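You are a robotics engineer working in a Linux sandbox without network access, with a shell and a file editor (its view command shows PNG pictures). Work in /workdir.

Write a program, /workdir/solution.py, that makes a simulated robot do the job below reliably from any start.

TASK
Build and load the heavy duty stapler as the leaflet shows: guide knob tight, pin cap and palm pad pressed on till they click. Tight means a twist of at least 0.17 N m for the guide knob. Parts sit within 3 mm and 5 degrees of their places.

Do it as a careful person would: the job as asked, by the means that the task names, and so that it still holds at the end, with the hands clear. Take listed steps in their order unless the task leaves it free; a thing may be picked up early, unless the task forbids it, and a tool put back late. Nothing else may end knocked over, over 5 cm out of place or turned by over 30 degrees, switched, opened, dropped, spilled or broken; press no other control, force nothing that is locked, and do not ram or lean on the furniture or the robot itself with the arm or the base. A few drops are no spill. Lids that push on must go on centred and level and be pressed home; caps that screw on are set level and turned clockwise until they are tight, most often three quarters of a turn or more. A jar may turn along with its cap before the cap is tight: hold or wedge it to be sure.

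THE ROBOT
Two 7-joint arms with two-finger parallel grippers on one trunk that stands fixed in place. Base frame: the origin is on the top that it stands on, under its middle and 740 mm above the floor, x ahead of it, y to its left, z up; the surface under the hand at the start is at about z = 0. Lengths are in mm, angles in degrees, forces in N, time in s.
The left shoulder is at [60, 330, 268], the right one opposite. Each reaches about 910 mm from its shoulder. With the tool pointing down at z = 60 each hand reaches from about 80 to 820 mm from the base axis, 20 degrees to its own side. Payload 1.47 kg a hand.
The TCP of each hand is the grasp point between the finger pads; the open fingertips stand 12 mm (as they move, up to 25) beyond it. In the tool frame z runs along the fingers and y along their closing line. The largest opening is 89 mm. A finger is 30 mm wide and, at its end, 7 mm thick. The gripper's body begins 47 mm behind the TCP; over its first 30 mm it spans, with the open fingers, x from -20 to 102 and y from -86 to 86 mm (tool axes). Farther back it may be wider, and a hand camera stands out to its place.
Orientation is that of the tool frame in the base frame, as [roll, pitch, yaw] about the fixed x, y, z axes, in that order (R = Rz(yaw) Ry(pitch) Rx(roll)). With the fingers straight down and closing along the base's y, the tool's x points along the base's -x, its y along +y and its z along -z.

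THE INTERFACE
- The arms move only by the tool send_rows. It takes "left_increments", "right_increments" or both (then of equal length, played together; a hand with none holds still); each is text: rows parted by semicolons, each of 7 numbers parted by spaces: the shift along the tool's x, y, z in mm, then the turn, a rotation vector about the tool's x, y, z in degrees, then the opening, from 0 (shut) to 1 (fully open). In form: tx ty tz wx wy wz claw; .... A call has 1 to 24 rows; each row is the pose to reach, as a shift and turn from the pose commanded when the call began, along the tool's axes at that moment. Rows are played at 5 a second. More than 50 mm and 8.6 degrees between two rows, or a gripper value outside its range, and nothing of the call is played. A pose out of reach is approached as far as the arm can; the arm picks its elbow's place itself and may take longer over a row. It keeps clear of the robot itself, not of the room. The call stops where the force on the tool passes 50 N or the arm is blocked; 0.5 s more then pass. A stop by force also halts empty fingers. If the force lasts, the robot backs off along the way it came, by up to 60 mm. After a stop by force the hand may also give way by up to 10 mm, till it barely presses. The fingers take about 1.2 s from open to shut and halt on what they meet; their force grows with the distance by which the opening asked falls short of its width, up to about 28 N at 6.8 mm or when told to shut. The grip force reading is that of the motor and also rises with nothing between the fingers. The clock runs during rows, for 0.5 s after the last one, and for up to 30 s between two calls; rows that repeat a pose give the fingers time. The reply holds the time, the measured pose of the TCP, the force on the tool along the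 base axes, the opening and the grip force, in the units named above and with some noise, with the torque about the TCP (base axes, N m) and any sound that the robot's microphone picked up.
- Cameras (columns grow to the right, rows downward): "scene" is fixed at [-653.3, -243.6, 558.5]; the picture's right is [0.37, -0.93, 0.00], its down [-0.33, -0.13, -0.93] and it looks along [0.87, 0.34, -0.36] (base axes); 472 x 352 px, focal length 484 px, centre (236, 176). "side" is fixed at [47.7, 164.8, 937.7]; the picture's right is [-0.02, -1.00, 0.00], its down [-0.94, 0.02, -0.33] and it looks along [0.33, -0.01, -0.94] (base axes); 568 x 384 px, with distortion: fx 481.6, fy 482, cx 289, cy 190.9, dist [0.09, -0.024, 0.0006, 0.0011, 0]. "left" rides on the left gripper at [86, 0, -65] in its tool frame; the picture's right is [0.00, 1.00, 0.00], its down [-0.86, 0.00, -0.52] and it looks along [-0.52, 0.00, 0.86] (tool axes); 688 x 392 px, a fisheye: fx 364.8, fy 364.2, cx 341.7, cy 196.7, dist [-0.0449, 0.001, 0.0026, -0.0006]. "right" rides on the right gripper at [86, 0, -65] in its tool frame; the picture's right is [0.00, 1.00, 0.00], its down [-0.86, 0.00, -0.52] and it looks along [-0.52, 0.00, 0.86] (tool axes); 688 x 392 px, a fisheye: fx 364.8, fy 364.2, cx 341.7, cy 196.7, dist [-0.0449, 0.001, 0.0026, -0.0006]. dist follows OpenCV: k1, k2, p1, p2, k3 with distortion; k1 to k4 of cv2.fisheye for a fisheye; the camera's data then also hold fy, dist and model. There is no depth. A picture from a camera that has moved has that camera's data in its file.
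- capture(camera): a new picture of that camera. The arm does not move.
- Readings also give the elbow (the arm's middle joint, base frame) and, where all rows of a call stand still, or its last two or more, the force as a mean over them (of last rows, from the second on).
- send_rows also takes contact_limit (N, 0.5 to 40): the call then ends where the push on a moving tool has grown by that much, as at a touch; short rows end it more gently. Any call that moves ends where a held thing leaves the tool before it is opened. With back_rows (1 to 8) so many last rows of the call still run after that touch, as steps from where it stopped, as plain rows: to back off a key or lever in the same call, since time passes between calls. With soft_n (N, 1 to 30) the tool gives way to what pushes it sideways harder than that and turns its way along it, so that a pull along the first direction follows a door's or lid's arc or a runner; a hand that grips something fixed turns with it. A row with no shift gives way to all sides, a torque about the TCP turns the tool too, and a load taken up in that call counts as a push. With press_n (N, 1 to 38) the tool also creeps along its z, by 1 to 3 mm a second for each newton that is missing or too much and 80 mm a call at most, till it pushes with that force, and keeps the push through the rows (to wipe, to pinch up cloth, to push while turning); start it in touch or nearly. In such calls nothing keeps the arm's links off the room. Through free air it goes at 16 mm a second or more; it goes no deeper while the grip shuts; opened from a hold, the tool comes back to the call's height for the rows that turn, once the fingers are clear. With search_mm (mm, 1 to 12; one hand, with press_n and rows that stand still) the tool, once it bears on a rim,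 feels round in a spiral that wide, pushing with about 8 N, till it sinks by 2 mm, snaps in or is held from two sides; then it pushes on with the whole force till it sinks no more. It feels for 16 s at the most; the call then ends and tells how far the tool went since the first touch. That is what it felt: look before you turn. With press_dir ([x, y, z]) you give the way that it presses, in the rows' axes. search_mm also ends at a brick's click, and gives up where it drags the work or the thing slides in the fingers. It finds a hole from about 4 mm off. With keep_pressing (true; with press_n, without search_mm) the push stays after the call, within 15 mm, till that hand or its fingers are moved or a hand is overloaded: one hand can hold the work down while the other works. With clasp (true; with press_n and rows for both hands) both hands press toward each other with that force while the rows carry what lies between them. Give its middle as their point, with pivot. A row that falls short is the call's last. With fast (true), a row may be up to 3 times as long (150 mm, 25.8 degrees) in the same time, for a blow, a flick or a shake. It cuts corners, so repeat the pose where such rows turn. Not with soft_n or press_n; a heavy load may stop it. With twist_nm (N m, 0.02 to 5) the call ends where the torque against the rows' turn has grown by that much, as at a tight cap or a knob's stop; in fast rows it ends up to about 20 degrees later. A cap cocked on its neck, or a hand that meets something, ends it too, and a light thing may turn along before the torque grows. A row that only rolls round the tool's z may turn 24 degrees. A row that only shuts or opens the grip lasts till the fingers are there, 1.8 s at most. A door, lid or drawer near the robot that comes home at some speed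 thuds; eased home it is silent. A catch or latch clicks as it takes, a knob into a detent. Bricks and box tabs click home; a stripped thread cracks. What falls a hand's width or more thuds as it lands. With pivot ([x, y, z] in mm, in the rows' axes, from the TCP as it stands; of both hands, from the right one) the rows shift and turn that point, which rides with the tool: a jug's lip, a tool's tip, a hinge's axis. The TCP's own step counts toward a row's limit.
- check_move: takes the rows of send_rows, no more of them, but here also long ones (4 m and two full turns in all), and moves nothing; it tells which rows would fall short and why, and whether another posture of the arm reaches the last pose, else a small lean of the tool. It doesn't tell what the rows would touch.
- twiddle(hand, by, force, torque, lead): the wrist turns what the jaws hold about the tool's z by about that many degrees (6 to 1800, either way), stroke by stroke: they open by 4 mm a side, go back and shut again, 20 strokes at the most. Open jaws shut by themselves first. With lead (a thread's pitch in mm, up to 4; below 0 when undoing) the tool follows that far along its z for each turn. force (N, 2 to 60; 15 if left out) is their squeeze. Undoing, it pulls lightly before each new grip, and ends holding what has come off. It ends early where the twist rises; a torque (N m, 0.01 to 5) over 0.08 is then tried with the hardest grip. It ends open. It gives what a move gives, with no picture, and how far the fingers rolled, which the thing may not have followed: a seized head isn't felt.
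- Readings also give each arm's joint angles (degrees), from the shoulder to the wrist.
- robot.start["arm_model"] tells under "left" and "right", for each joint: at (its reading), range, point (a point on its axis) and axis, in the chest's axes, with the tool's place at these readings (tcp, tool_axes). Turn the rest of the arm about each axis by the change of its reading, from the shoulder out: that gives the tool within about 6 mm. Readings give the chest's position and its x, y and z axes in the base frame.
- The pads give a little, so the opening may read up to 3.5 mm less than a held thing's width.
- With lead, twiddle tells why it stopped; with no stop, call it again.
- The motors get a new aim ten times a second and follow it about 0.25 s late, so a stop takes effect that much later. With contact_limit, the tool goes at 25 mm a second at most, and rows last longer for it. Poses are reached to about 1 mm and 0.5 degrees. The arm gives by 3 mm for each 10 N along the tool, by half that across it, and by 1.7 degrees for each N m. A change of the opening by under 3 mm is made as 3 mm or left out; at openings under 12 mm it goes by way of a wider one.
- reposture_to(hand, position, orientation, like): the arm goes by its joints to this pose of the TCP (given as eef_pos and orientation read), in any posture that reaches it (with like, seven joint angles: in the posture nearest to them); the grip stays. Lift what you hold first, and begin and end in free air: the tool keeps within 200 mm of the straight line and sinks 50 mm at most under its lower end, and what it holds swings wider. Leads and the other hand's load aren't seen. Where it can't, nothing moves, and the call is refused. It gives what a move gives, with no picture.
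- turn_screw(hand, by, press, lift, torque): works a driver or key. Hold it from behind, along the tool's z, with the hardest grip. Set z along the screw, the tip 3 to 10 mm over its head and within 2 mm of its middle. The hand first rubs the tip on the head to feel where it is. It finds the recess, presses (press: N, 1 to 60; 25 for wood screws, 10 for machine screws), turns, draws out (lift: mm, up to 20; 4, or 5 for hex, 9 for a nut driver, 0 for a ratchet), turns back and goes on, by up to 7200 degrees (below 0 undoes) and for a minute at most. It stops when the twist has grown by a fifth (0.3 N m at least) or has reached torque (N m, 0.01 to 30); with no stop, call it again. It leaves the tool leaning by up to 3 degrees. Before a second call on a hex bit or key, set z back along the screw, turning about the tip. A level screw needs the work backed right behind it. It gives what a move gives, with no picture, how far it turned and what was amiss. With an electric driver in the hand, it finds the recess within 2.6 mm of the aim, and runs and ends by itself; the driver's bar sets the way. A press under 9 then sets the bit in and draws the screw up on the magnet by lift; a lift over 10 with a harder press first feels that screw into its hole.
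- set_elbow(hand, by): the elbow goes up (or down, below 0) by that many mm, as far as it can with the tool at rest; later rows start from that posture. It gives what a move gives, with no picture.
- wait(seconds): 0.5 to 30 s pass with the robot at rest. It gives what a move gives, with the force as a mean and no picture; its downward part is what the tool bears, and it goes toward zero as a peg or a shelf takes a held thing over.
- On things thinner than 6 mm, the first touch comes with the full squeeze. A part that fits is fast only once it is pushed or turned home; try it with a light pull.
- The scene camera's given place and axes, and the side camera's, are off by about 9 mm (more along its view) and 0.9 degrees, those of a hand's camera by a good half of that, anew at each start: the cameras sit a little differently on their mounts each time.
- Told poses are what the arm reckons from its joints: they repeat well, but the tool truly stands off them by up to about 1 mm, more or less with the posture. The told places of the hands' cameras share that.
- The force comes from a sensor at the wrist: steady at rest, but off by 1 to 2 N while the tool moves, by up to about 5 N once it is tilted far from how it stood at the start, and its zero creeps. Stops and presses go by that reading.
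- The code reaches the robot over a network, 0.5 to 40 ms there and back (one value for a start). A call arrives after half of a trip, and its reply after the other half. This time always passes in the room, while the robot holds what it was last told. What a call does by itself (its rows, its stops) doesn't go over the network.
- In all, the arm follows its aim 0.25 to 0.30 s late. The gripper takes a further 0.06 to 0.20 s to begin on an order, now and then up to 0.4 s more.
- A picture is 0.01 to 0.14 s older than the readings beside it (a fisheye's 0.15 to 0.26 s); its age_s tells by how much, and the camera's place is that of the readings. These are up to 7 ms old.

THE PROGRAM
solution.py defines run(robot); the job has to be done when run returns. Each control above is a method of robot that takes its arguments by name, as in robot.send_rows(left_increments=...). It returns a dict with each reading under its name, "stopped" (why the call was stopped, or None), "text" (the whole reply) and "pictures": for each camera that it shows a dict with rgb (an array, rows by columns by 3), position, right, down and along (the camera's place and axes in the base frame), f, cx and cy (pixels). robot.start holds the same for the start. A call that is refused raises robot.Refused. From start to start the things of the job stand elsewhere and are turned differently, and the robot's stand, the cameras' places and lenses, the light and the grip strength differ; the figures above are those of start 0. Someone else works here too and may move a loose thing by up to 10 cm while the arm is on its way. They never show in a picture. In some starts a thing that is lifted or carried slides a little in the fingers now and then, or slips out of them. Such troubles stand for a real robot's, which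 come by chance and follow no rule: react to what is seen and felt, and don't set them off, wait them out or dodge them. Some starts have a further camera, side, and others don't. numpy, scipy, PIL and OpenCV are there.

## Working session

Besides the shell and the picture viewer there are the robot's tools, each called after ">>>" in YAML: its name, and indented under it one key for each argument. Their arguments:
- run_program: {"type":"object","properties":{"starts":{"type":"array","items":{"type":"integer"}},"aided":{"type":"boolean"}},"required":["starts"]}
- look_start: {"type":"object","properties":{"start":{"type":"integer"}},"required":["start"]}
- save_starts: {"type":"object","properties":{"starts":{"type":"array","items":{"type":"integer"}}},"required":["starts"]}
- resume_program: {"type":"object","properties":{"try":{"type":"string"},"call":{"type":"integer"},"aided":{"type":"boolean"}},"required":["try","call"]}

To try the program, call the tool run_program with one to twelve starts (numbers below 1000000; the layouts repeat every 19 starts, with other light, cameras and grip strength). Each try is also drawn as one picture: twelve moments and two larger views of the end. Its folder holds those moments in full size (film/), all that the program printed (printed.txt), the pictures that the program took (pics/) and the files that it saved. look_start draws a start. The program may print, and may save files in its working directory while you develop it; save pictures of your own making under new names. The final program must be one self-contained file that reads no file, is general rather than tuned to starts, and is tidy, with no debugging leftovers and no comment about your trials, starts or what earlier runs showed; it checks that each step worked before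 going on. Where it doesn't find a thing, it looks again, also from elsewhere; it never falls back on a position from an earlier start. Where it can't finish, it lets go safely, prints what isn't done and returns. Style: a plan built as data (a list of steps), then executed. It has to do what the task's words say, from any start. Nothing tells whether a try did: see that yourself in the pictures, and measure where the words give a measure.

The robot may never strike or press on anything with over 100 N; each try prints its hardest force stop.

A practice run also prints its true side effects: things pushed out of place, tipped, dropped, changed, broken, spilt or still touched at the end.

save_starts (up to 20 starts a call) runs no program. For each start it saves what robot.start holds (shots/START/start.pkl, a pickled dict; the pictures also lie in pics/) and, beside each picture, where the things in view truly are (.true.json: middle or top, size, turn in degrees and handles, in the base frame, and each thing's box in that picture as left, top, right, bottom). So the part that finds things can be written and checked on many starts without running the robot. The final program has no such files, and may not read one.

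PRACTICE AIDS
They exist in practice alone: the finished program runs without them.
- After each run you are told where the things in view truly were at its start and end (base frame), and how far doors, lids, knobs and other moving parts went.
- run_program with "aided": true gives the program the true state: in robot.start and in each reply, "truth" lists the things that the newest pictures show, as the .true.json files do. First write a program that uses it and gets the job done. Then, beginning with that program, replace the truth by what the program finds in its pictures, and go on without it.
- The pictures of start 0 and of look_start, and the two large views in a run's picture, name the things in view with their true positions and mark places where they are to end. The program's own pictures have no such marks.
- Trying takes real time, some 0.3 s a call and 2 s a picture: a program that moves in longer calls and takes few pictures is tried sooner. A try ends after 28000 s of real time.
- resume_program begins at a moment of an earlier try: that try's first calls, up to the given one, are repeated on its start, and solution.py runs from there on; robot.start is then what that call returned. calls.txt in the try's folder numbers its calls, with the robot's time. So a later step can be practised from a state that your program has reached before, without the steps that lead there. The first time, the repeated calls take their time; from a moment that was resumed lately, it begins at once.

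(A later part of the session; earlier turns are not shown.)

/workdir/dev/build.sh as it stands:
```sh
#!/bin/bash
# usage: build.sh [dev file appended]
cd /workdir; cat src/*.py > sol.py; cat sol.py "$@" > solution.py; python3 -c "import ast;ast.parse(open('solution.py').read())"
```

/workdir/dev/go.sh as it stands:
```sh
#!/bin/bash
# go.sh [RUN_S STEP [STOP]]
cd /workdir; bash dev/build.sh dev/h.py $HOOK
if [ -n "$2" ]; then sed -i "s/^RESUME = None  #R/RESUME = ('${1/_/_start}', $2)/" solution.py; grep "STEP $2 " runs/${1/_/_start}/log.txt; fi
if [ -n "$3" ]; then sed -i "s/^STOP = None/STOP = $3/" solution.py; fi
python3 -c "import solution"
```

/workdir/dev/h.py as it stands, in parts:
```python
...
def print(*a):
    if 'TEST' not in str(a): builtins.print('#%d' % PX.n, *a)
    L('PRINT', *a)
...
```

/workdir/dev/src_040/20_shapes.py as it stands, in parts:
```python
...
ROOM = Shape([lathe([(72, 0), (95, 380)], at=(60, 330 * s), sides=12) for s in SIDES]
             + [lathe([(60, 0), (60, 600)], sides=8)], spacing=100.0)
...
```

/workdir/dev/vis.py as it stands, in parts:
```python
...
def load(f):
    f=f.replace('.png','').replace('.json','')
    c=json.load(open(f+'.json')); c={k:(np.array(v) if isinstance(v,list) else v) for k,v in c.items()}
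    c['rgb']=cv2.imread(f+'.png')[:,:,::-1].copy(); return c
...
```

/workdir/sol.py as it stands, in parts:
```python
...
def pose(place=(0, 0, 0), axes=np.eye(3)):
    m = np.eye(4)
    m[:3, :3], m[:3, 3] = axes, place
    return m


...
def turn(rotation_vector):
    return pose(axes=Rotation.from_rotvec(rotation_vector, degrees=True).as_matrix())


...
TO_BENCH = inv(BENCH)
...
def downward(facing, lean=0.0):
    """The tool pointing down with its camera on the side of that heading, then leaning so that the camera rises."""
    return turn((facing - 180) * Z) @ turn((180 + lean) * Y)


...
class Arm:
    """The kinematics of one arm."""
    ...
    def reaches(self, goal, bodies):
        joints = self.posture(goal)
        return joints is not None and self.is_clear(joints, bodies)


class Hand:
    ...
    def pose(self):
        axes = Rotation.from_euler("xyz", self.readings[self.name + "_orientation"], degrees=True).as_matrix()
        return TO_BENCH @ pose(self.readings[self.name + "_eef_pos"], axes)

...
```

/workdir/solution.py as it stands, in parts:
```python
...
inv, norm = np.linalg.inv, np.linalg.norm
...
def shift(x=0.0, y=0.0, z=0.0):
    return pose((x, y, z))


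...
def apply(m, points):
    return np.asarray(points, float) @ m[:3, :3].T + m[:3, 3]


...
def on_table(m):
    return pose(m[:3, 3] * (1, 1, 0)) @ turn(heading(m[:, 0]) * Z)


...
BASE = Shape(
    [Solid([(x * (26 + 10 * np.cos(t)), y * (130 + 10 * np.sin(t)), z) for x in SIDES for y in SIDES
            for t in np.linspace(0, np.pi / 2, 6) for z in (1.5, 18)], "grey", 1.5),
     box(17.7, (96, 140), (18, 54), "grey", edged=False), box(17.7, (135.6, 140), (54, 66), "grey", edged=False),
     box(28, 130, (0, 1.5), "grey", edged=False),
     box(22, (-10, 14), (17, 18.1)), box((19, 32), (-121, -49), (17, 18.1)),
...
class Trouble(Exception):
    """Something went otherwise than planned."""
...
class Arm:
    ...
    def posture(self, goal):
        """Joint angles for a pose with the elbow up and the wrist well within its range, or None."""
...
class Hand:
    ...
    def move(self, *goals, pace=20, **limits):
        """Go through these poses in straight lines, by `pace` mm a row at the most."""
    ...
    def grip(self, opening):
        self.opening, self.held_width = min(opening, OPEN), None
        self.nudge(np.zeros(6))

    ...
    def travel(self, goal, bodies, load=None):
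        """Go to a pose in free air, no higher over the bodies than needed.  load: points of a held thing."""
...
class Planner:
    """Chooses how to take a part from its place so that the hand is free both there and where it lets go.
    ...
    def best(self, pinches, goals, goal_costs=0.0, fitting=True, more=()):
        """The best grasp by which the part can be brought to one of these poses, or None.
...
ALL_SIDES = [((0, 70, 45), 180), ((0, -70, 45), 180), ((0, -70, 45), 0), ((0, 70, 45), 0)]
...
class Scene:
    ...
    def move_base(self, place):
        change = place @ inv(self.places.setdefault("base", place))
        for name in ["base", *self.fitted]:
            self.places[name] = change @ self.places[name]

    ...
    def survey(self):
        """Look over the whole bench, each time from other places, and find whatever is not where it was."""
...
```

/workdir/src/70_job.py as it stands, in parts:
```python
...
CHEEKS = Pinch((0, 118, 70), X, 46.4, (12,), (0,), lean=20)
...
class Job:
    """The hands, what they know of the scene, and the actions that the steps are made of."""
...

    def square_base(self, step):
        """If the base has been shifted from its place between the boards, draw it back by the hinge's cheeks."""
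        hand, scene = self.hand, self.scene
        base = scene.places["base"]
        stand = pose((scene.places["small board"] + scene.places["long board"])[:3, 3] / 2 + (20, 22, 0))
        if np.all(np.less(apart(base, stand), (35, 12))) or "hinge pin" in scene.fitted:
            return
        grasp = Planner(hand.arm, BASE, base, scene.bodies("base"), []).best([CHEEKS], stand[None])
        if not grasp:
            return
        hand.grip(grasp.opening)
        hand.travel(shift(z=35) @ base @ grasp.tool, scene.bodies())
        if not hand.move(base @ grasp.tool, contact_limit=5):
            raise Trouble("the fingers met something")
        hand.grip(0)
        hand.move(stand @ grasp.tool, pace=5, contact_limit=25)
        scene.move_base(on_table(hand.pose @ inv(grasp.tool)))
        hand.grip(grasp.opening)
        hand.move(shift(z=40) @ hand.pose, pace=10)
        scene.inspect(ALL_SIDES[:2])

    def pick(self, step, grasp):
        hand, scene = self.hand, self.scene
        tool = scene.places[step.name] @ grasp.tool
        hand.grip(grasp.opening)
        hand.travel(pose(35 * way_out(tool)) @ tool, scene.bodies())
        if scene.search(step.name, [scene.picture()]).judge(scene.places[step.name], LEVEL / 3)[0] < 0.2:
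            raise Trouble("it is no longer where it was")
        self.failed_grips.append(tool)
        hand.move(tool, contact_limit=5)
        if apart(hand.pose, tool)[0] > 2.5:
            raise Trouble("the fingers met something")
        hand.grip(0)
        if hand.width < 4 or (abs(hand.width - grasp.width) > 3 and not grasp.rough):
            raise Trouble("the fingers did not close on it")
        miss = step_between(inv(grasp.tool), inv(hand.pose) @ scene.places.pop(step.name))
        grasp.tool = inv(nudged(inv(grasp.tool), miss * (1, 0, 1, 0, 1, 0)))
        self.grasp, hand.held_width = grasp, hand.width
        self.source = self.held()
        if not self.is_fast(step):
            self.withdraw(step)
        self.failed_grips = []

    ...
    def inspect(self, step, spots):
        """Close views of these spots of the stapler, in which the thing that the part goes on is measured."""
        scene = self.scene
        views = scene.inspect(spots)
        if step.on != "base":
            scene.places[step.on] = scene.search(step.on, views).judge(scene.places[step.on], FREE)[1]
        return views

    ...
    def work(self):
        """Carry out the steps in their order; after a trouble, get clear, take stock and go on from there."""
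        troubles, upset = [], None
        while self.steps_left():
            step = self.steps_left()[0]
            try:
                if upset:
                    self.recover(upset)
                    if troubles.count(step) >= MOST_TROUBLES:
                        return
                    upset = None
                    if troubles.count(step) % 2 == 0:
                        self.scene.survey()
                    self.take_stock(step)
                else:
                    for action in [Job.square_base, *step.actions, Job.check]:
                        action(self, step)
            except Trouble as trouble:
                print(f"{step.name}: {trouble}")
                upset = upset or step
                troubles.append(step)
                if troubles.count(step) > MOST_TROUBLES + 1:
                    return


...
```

```bash
cd /workdir && rm -rf runs/040_*; head -c 3000 runs/032_start1229/log.txt; echo; grep -n "PRINT" runs/032_start1229/log.txt | head -30; cat src/50_grasp.py
```

```text
#1 t2 p0 STEP 0 anvil
#29 t31 p7 base -360.55 152.71 -0.00 yaw 2.03 err[ 0.1 -0.  -0. ] tilt 0/0
#99 t140 p23 base -378.59 60.73 -0.68 yaw 4.41 err[-0.3  0.6 -0.7] tilt 0/0
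#99 t140 p23 survey missing [] cpu 102
#146 t195 p32 base -378.37 60.78 0.22 yaw 4.44 err[-0.1  0.7  0.2] tilt 0/0
#146 t195 p32 base -378.39 60.72 -0.00 yaw 4.35 err[-0.1  0.6 -0. ] tilt 0/0
#146 t195 p32 survey missing [] cpu 105
#162 t213 p35 examine anvil 1.21 [87. 91. 18.] [-687.5   36.     5.1] err[-0.2  0.6  0.1] tilt 0/0 
#162 t213 p35 grasp c23 w26/40 f133 l-20>f184 l-20
#176 t238 p37 load slid 0.1 err[0.3 0.2 0.1] tilt 0/0 w26.0
#178 t242 p37 advance off [0. 0. 0.] at [-0.8 -0.2  0. ]
#199 t264 p40 base -378.45 60.56 -0.16 yaw 4.30 err[-0.1  0.5 -0.2] tilt 0/0
#199 t264 p40 examine anvil 1.64 [94.  8.  0.] [-369.8  -63.2   23. ] err[-0.6  0.5  0. ] tilt 0/0 HOME [-0.6 -0.   0.2] 0.3
#199 t264 p40 STEP 1 paper guide
#216 t283 p43 examine paper guide 0.99 [54. 85.  0.] [-621.9  235.1   13.1] err[-0.4 -0.3  0.1] tilt 0/1 
#216 t283 p43 grasp None
#216 t283 p43 grasp c0 w80/89 f128 l0>f135 l0
#245 t330 p47 examine paper guide 1.00 [64. 68.  0.] [-639.7 -109.5   11.9] err[ 0.2  0.1 -0.1] tilt 0/0 
#245 t330 p47 grasp c15 w80/89 f315 l-10>f94 l-10
#260 t360 p49 load slid 0.6 err[0.3 0.2 0. ] tilt 0/0 w80.0
#262 t366 p49 advance off [0. 0. 0.] at [-0.1  0.2  0.7]
#281 t387 p52 base -378.49 60.85 0.11 yaw 4.31 err[-0.2  0.7  0.1] tilt 0/0
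#281 t387 p52 examine paper guide 0.95 [61. 45.  0.] [-372.7  -17.2   23.1] err[-0.1  0.4  0.1] tilt 0/0 HOME [-0.1 -0.3  0. ] 0.2
#281 t387 p52 STEP 2 guide knob
#296 t406 p55 examine guide knob 0.77 [42. 81. 11.] [-457.5  203.1   21.1] err[0.  0.2 1.1] tilt 0/0 
#296 t406 p55 grasp None
#296 t406 p55 grasp c0 w25/39 f143 l0>f135 l0
#322 t450 p59 examine guide knob 0.90 [48. 89.  6.] [-639.5 -109.2   13.1] err[-0.3 -0.3  1.1] tilt 0/0 
#322 t450 p59 grasp None
#322 t450 p59 grasp c0 w25/39 f126 l0>f135 l0
#350 t492 p63 examine guide knob 0.91 [48. 90.  5.] [-640.2 -109.8   13. ] err[-0.3 -0.2  1. ] tilt 0/0 
#350 t492 p63 grasp None
#350 t492 p63 grasp c0 w25/39 f125 l0>f135 l0
#378 t533 p67 examine guide knob 0.91 [49. 89.  6.] [-640.4 -110.3   13.1] err[-0.5 -0.7  1.1] tilt 0/0 
#378 t533 p67 grasp None
#378 t533 p67 grasp c0 w25/39 f134 l0>f135 l0
#406 t575 p71 examine guide knob 0.91 [48. 89.  5.] [-640.3 -110.9   12.8] err[-0.4  0.1  0.8] tilt 0/0 
#406 t575 p71 grasp None
#406 t575 p71 grasp c0 w25/39 f136 l0>f135 l0
#434 t616 p75 examine guide knob 0.91 [49. 90.  6.] [-640.4 -110.1   12.7] err[0.2 0.2 0.7] tilt 0/0 
#434 t616 p75 grasp None
#434 t616 p75 grasp c0 w25/39 f138 l0>f135 l0
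#449 t641 p76 PRINT guide knob: it does not stay the right way up
#464 t659 p79 examine guide knob 0.90 [47. 89.  5.] [-640.7 -110.1   13. ] err[-0.1  0.2  1. ] tilt 0/0 
#517 t727 p91 base -378.45 60.73 -0.01 yaw 4.32 err[-0.1  0.6 -0. ] tilt 0/0
#517 t727 p91 examine paper guide 0.99 [62. 53.  0.] [-372.8  -17.3   23.1] err[-0.1  0.4  0.1] tilt 0/0 
43:#449 t641 p76 PRINT guide knob: it does not stay the right way up
65:#683 t976 p115 PRINT guide knob: it does not stay the right way up
89:#947 t1360 p162 PRINT guide knob: it does not stay the right way up
111:#1181 t1703 p201 PRINT guide knob: it does not stay the right way up
112:#1183 t1706 p201 PRINT FAILED guide knob
113:#1183 t1706 p201 PRINT t1706 pics 201 real 2274 cpu 244

# ---------------------------------------------------------------- choosing a grasp

HANDY = np.array([-640, -110, 0.0])  # The working hand can turn every way over this spot of the table.


@dataclass
class Pinch:
    """A way to take a part: the fingers close along `across` on its `width`, round `point`.

    depths: how far the fingertips may pass the point.  slides: how far the fingers' middle may lie beside it.
    The first of each is the best.  lean: how far the tool may turn about `across` from the direction `ahead`
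    when the part is fitted; below zero, the pinch only serves to turn the part up.
    """
    point: tuple
    across: np.ndarray
    width: float
    depths: tuple
    slides: tuple = (0, -5, 5, -9, 9, -12, 12)
    lean: float = 70
    ahead: tuple = (0, 0, -1)
    rough: bool = False

    def tools(self, fitting):
        """Each tool pose in the part's frame, with its cost."""
        rolls = [roll for roll in range(-170, 181, 10) if abs(roll) <= self.lean or not (fitting or self.rough)]
        for side, roll, (i, depth), slide in itertools.product(SIDES, rolls, enumerate(self.depths), self.slides):
            along = apply(turn(roll * self.across), self.ahead)
            beside = np.cross(self.across, along)
            place = self.point + (depth - reach_of(self.width)) * along + slide * beside
            yield pose(place, np.c_[side * beside, side * self.across, along]), 6 * i + abs(abs(slide) - self.slides[0])


@dataclass
class Grasp:
    """How to take a part: the tool's pose in the part's frame, and the part's pose where it is let go."""
    cost: float
    tool: np.ndarray
    goal: np.ndarray
    width: float
    opening: float
    rough: bool


def way_out(tool):
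    """The direction in which open fingers slide off what is between them: up, and back if one lies under it."""
    return unit(Z - tool[2, 1] * tool[:3, 1] - tool[2, 1] ** 2 * tool[:3, 2])


def awkwardness(tools, points):
    """A cost for each tool pose: for its lean, and a high one where it brings these of its points to the table."""
    lean = angle(tools[:, :3, 2], -Z)
    low = (tools[:, 2, :3] @ points.T).min(1) + tools[:, 2, 3]
    return lean ** 2 / 100 + 4 * (tools[:, 0, 0] - tools[:, 1, 0] + 1.5) + 1000 * ((low < 1) | (lean > 92))


class Planner:
    """Chooses how to take a part from its place so that the hand is free both there and where it lets go.

    failed: poses of the tool at which it has not got hold of the part.
    """

    def __init__(self, arm, shape, place, bodies, failed):
        self.arm, self.shape, self.place, self.bodies, self.failed = arm, shape, place, bodies, failed
        self.twins = shape.twins[::10 if len(shape.twins) > 10 else 1]

    def free(self, part, tool, width, opening, more):
        if any(np.all(np.less(apart(tool, other), (12, 18))) for other in self.failed):
            return False
        points = apply(tool, hand_skin(width, opening))
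        points = np.vstack([points + back * way_out(tool) for back in (0, 15, 35)])
        if clearance(points, [*self.bodies, *more, (self.shape, part)], 1.0).min() < 1:
            return False
        return all(self.arm.reaches(shift(z=up) @ tool, self.bodies) for up in (0, 100))

    def easiest(self, parts, costs, tool, width, gaps, more=()):
        """The cheapest of a part's poses at which the hand is free: its cost, its index and the opening."""
        for cost, k, gap in sorted((cost + 15 * i, k, gap) for k, cost in enumerate(costs) for i, gap in enumerate(gaps)):
            if cost < 1000 and self.free(parts[k], parts[k] @ tool, width, min(OPEN, width + gap), more):
                return cost, k, min(OPEN, width + gap)
        return np.inf, None, None

    def best(self, pinches, goals, goal_costs=0.0, fitting=True, more=()):
        """The best grasp by which the part can be brought to one of these poses, or None.

        more: bodies that will be there by then.
        """
        sources, options, best = self.place @ self.twins, [], None
        for rank, pinch in enumerate(pinches):
            hull = Solid(hand_skin(pinch.width, pinch.width)).corners
            for tool, cost in pinch.tools(fitting):
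                here = awkwardness(sources[:1 if pinch.rough else None] @ tool, hull)
                there = awkwardness(goals @ tool, hull) + goal_costs
                options.append((cost + 10 * rank, here, there, tool, pinch))
        options.sort(key=lambda option: option[0] + option[1].min() + option[2].min())
        for cost, here, there, tool, pinch in options:
            if cost + here.min() + there.min() > (best.cost - 3 if best else 1000):
                break
            here, i, opening = self.easiest(sources, here, tool, pinch.width, (14, 7))
            there, j, _ = self.easiest(goals, there if opening else [], tool, pinch.width, (6,), more)
            if cost + here + there < (best.cost if best else 1000):
                best = Grasp(cost + here + there, self.twins[i] @ tool, goals[j] @ inv(self.twins[i]),
                             pinch.width, opening, pinch.rough)
        return best

    def rough_pinches(self):
        """Pinches across the part as it lies, the narrowest first: it may turn in them, but they get it out."""
        ways = np.array([apply(turn(a * Z), X) for a in range(0, 180, 5)]) @ self.place[:3, :3]
        spans = ways @ self.shape.corners.T
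        widths, middles = np.ptp(spans, axis=1), (spans.min(1) + spans.max(1)) / 2
        return [Pinch(middles[k] * ways[k], ways[k], round(widths[k]), (4, 0, -3), lean=50,
                      ahead=-self.place[2, :3], rough=True)
                for k in (np.argmin(widths) + np.array([0, 18, 3, -3, 15, 21, 6, -6, 12, 24, 9, 27])) % 36
                if widths[k] < 75]

    def room_at(self, points, far):
        return np.min([shape.distance(apply(inv(place), points), far=far) for shape, place in self.bodies], axis=0)

    def free_spot(self):
        """A spot on the table with room round it, as near to the handiest one as may be."""
        spots = HANDY + grid(range(-120, 61, 20), range(-40, 361, 20), [4])
        return spots[np.argmax(self.room_at(spots, 90) - 0.2 * norm(spots - HANDY, axis=1))] * (1, 1, 0)

    def to_table(self, pinches, must_turn):
        """The best grasp to set the part on the table: the right way up, nearer to that, or else just in the open."""
        spot, upright, goals, costs = self.free_spot(), self.shape.ups[0], [], []
        must_turn = must_turn or norm(spot - self.place[:3, 3]) < 60
        now = angle(self.place[:3, :3] @ self.twins[:, :3, :3] @ upright, Z).min()
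        tilts = [0 * X] + [a * axis for a in (-48, -36, -24, -12, 12, 24, 36, 48) for axis in (X, Y)]
        for up, tilt, drop in itertools.product(self.shape.ups, tilts, (0, 4, 8, 16)):
            gain = now - angle(up, upright)
            cost = 0 if up @ upright > 0.99 else 60 if gain > 40 else 130 if gain > -20 and not must_turn else None
            if cost is not None:
                lie = turn(tilt) @ swing(up, Z)
                place = pose(spot + (drop - apply(lie, self.shape.corners)[:, 2].min()) * Z)
                goals += [place @ turn(facing * Z) @ lie for facing in range(0, 360, 45)]
                short = angle(apply(lie, upright), Z) - angle(up, upright)
                costs += [cost + tilt @ tilt / 6 + 3 * short * (gain > 40) + 8 * drop] * 8
        outline = self.shape.skin[::len(self.shape.skin) // 60]
        costs = costs + 1000 * np.array([self.room_at(apply(goal, outline) * (1, 1, 0), 20).min() < 20 for goal in goals])
        return self.best(pinches, np.array(goals), costs, fitting=False)
```

```bash
cd /workdir && dev/py <<'E'
r=Rec('032_1167')
import pickle
st=pickle.load(open('/workdir/runs/032_start1167/log.pkl','rb'))['start']
arm=Arm(st,'left')
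bodies=[(ROOM,TO_BENCH)]
for z in (50,135,235):
  for f in (180,135,90):
    print('z',z,'f',f,[ (x,min([y for y in range(-100,100,5) if arm.reaches(pose((x,y,z))@downward(f),bodies)] or [999])) for x in range(-420,-230,30)])
E
grep -h "base " runs/032_start*/log.txt | awk '{print $5,$6,$9}' | sort -u | awk '{printf "%d,%d,%d\n",$1,$2,$3}' | sort -u -t, -k1,1n | tr '\n' ' '; grep -n "ROOM" src/20_shapes.py | head
```

```text
z 50 f 180 [(-420, -25), (-390, -5), (-360, 10), (-330, 20), (-300, 25), (-270, 30), (-240, 25)]
z 50 f 135 [(-420, -25), (-390, -5), (-360, 10), (-330, 20), (-300, 25), (-270, 30), (-240, 25)]
z 50 f 90 [(-420, -25), (-390, -5), (-360, 10), (-330, 20), (-300, 30), (-270, 30), (-240, 25)]
z 135 f 180 [(-420, -100), (-390, -70), (-360, -45), (-330, -35), (-300, -25), (-270, -25), (-240, -30)]
z 135 f 135 [(-420, -100), (-390, -70), (-360, -45), (-330, -35), (-300, -25), (-270, -25), (-240, -30)]
z 135 f 90 [(-420, -100), (-390, -70), (-360, -45), (-330, -35), (-300, -25), (-270, -25), (-240, -30)]
z 235 f 180 [(-420, -100), (-390, -100), (-360, -100), (-330, -100), (-300, -100), (-270, -100), (-240, -100)]
z 235 f 135 [(-420, -100), (-390, -100), (-360, -100), (-330, -100), (-300, -100), (-270, -100), (-240, -100)]
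z 235 f 90 [(-420, -100), (-390, -100), (-360, -100), (-330, -100), (-300, -100), (-270, -100), (-240, -100)]
-378,60,4 -360,152,2 -353,153,-2 -352,148,-2 -351,148,-2 -349,152,-3 -346,153,-4 -343,138,6 -342,154,4 -339,137,0 -338,147,1 -337,147,1 -332,139,3 -331,139,3 -329,147,-2 -328,147,-2 -326,150,4 -325,150,4 -324,144,-2 -323,144,-2 -287,147,-4 -286,147,-4 233:ROOM = Shape([lathe([(72, 0), (95, 380)], at=(60, 330 * s), sides=12) for s in SIDES]
```

```bash
cd /workdir/dev && python3 - <<'E'
from ed import sub
s=open('../src/70_job.py').read()
a=s.index('    def square_base'); b=s.index('    def pick(')
new='''    def make_room(self, step):
        """If the base has been pushed too near to the robot for work on its front, draw it off by the hinge's cheeks."""
        hand, scene = self.hand, self.scene
        base = scene.places["base"]
        front = pose(apply(base, (0, -82, 50))) @ downward(180)
        lack = next((y for y in range(0, 100, 5) if hand.arm.posture(shift(y=y) @ front) is not None), 0)
        goal = shift(y=lack + 5) @ base
        grasp = lack and Planner(hand.arm, BASE, base, scene.bodies("base"), []).best([CHEEKS], goal[None])
        if not grasp:
            return
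        hand.grip(grasp.opening)
        hand.travel(shift(z=35) @ base @ grasp.tool, scene.bodies())
        if not hand.move(base @ grasp.tool, contact_limit=5):
            raise Trouble("the fingers met something")
        hand.grip(0)
        hand.move(goal @ grasp.tool, pace=5, contact_limit=25)
        scene.move_base(on_table(hand.pose @ inv(grasp.tool)))
        hand.grip(grasp.opening)
        hand.move(shift(z=40) @ hand.pose, pace=10)
        scene.inspect(ALL_SIDES[:2])

'''
s=s[:a]+new+s[b:]
s=s.replace('''                    for action in [Job.square_base, *step.actions, Job.check]:''','''                    if not self.scene.surveys:
                        self.scene.survey()
                    for action in [Job.make_room, *step.actions, Job.check]:''')
open('../src/70_job.py','w').write(s)
E
cd /workdir; dev/go.sh; sed -i "s/^STOP = None/STOP = 3/" solution.py; grep -n "def on_table" -A4 src/*.py
```

```text
src/10_math.py:86:def on_table(m):
src/10_math.py-87-    return pose(m[:3, 3] * (1, 1, 0)) @ turn(heading(m[:, 0]) * Z)
src/10_math.py-88-
src/10_math.py-89-
src/10_math.py-90-def grid(*axes):
```

>>> run_program:
  starts: [1229]
  aided: true

```text
start 1229: the program ran to its end; ended at 556 s after 393 calls; force stops 0; side effects: none; picture: runs/041_start1229/film.png
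truly, at the start (base frame, mm): stapler base middle [363.0, 147.0, 42.0], turned -133.0 degrees; anvil middle [511.0, 461.0, 5.0], turned -1.0 degrees; paper guide middle [606.0, 273.0, 13.0], turned 84.0 degrees; return spring middle [548.0, 187.0, 9.0], turned 45.0 degrees; staple magazine middle [243.0, 51.0, 30.0], turned -135.0 degrees; copper staple strip middle [486.0, 356.0, 18.0], turned -136.0 degrees; copper staple strip middle [515.0, 262.0, 18.0], turned -132.0 degrees; sprung pusher middle [445.0, 283.0, 19.0], turned -135.0 degrees; stapler lever middle [196.0, 9.0, 48.0], turned -135.0 degrees; hinge pin middle [383.0, 333.0, 24.0], turned -45.0 degrees; guide knob middle [467.0, 180.0, 20.0], turned -135.0 degrees; pin cap middle [424.0, 222.0, 16.0], turned -135.0 degrees; palm pad middle [386.0, 263.0, 16.0], turned -135.0 degrees; stapler leaflet middle [556.0, -25.0, 133.0], turned -135.0 degrees; long parts board middle [223.0, 32.0, 13.0], turned -135.0 degrees; small parts board middle [460.0, 297.0, 13.0], turned -135.0 degrees
truly, at the end (base frame, mm): stapler base middle [362.0, 147.0, 42.0], turned -133.0 degrees; anvil middle [271.0, 231.0, 23.0], turned 47.0 degrees; paper guide middle [305.0, 200.0, 23.0], turned -133.0 degrees; return spring middle [548.0, 187.0, 9.0], turned 45.0 degrees; staple magazine middle [243.0, 51.0, 30.0], turned -135.0 degrees; copper staple strip middle [486.0, 356.0, 18.0], turned -136.0 degrees; copper staple strip middle [515.0, 262.0, 18.0], turned -132.0 degrees; sprung pusher middle [445.0, 283.0, 19.0], turned -135.0 degrees; stapler lever middle [196.0, 9.0, 48.0], turned -135.0 degrees; hinge pin middle [383.0, 333.0, 24.0], turned -45.0 degrees; guide knob middle [305.0, 200.0, 35.0],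 turned -166.0 degrees; pin cap middle [424.0, 222.0, 16.0], turned -135.0 degrees; palm pad middle [386.0, 263.0, 16.0], turned -135.0 degrees; long parts board middle [223.0, 32.0, 13.0], turned -135.0 degrees; small parts board middle [460.0, 297.0, 13.0], turned -135.0 degrees; stapler leaflet middle [556.0, -25.0, 133.0], turned -135.0 degrees
#393 ALL DONE
#393 t556 pics 41 real 727 cpu 95
```

```bash
cd /workdir && cut -c1-150 runs/041_start1229/log.txt; diff <(head -c 6000 runs/041_start1229/calls.txt | cut -c1-100) <(head -c 6000 runs/032_start1229/calls.txt| cut -c1-100) | head -10
```

```text
#1 t2 p0 STEP 0 anvil
#29 t31 p7 base -360.67 152.89 -0.00 yaw 2.10 err[-0.   0.2 -0. ] tilt 0/0
#72 t109 p16 base -360.51 152.66 0.06 yaw 2.15 err[ 0.1 -0.1  0.1] tilt 0/0
#72 t109 p16 base -360.54 152.68 0.00 yaw 2.03 err[ 0.1 -0.1  0. ] tilt 0/0
#72 t109 p16 survey missing [] cpu 78
#88 t127 p19 examine anvil 1.23 [88. 90. 17.] [-687.    36.3    5. ] err[ 0.3  1.  -0. ] tilt 0/0 
#88 t127 p19 grasp c2 w26/40 f133 l0>f182 l0
#102 t150 p21 load slid 0.4 err[-0.3  0.4  0.6] tilt 0/1 w26.0
#106 t155 p22 load slid 0.0 err[-0.4 -0.   0.1] tilt 0/0 w26.0
#110 t161 p22 advance off [-0.1  0.1  0. ] at [-0.2  0.1  0.4]
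#129 t180 p25 base -360.40 152.62 -0.19 yaw 2.01 err[ 0.2 -0.1 -0.2] tilt 0/0
#129 t180 p25 examine anvil 1.32 [82.  2. 19.] [-356.    28.9   23.1] err[0.4 0.6 0.1] tilt 0/0 HOME [0.  0.2 0.3] 0.2
#129 t180 p25 STEP 1 paper guide
#146 t200 p28 examine paper guide 1.00 [55. 85.  0.] [-621.8  235.    12.8] err[-0.3 -0.5 -0.2] tilt 0/1 
#146 t200 p28 grasp c46 w28/42 f38 l10>f182 l10
#161 t237 p30 load slid 0.4 err[-0.1  0.6  0.1] tilt 0/1 w27.9
#163 t242 p30 advance off [0. 0. 0.] at [0.  0.6 1. ]
#181 t263 p33 base -360.46 152.65 -0.12 yaw 2.04 err[ 0.2 -0.1 -0.1] tilt 0/0
#181 t263 p33 examine paper guide 0.91 [61. 43.  0.] [-357.7   75.1   23.1] err[0.1 0.2 0.1] tilt 0/0 HOME [-0.   0.4  0.2] 0.4
#181 t263 p33 STEP 2 guide knob
#190 t277 p36 examine guide knob 0.87 [45. 80.  1.] [-457.   203.2   20.5] err[0.5 0.3 0.5] tilt 0/0 
#190 t277 p36 grasp c0 w25/39 f132 l0>f132 l0
#203 t296 p38 load slid 0.0 err[0.1 0.6 0.7] tilt 0/0 w24.9
#205 t300 p38 advance off [0. 0. 0.] at [ 0.4 -0.1  1. ]
#393 t556 p41 base -360.04 152.66 -0.31 yaw 2.26 err[-0.1  0.6 -0.3] tilt 0/0
#393 t556 p41 PRINT ALL DONE
#393 t556 p41 PRINT t556 pics 41 real 727 cpu 95
1,298c1,304
< 1 1.9 s reposture_to
< 2 4.4 s reposture_to
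< 3 5.4 s wait
< 4 6.4 s wait
< 5 6.4 s capture
< 6 8.5 s reposture_to
< 7 9.5 s wait
< 8 10.5 s wait
< 9 10.5 s capture
```

```bash
cd /workdir && cat dev/drop.py; cat > dev/x4.py <<'E'

def hook(job):
    t = [t for t in PX.start.get('truth', []) if t['name'] == 'stapler base']
    key = tuple(int(round(v)) for v in t[0]['centre'][:2]) if t else None
    d = {(363, 147): (-18, -92, 3), (349, 133): (25, -95, -10), (339, 119): (-60, -50, 14)}.get(key)
    if not d: return
    old = Job.make_room; done = []
    def mr(self, step):
        if not done:
            done.append(1); hand, scene = self.hand, self.scene; base = scene.places['base']
            goal = shift(*d[:2]) @ base @ turn(d[2] * Z)
            grasp = Planner(hand.arm, BASE, base, scene.bodies("base"), []).best([CHEEKS], goal[None])
            print('TEST drag', d, bool(grasp))
            if grasp:
                hand.grip(grasp.opening)
                hand.travel(shift(z=35) @ base @ grasp.tool, scene.bodies())
                hand.move(base @ grasp.tool, contact_limit=5)
                hand.grip(0)
                hand.move(goal @ grasp.tool, pace=5, contact_limit=25)
                hand.grip(grasp.opening)
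                hand.move(shift(z=120) @ hand.pose, pace=10)
        return old(self, step)
    Job.make_room = mr
E
HOOK=dev/x4.py dev/go.sh; python3 - <<'E'
import pickle
st=pickle.load(open('/workdir/runs/041_start1229/log.pkl','rb'))['start']
print([ (t['name'],t['centre']) for t in st['truth']][:2])
E
```

```text
def hook(job):
    """practice only: let parts fall on purpose to try the recovery"""
    rng = np.random.default_rng(int(PX.start['pictures']['left']['rgb'].sum())); chosen = {s.name for s in PLAN if rng.random() < DROP.get(s.name, DROP[''])}; carry = Job.carry
    def dropping(s, step, place):
        if step.name not in chosen or place[2, 3] < 44 or norm((place - s.home(step))[:2, 3]) > 80: return carry(s, step, place)
        chosen.remove(step.name); f = min(1, rng.uniform(0.25, 1.45)); hand = s.hand
        def move(*goals, **k):
            path = [hand.pose]
            for g in goals:
                a, d = path[-1], step_between(path[-1], g); n = int(norm(d[:3]) / 5) + 1; path += [nudged(a, d * (i + 1) / n) for i in range(n)]
            far = np.array([norm((p - path[-1])[:2, 3]) for p in path]); path = path if f == 1 else path[:np.argmax(far <= (1 - f) * far[0]) + 1]
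            return Hand.move(hand, *path[::-2][::-1], **k)
        hand.move = move
        try: carry(s, step, place)
        finally: del hand.move
        w = hand.width; hand.grip(w + 7); hand.call('wait', seconds=0.5); hand.grip(0)
        raise Trouble('TEST drop at %s w%.0f' % (apply(inv(s.scene.places['base']), s.held()[:3, 3]), hand.width))
    Job.carry = dropping
DROP = {'': 0.5, 'palm pad': .4, 'hinge pin': .4, 'pin cap': .4, 'magazine': .6, 'lever': .6}
[('stapler base', [363.0, 147.0, 42.0]), ('anvil', [511.0, 461.0, 5.0])]
```

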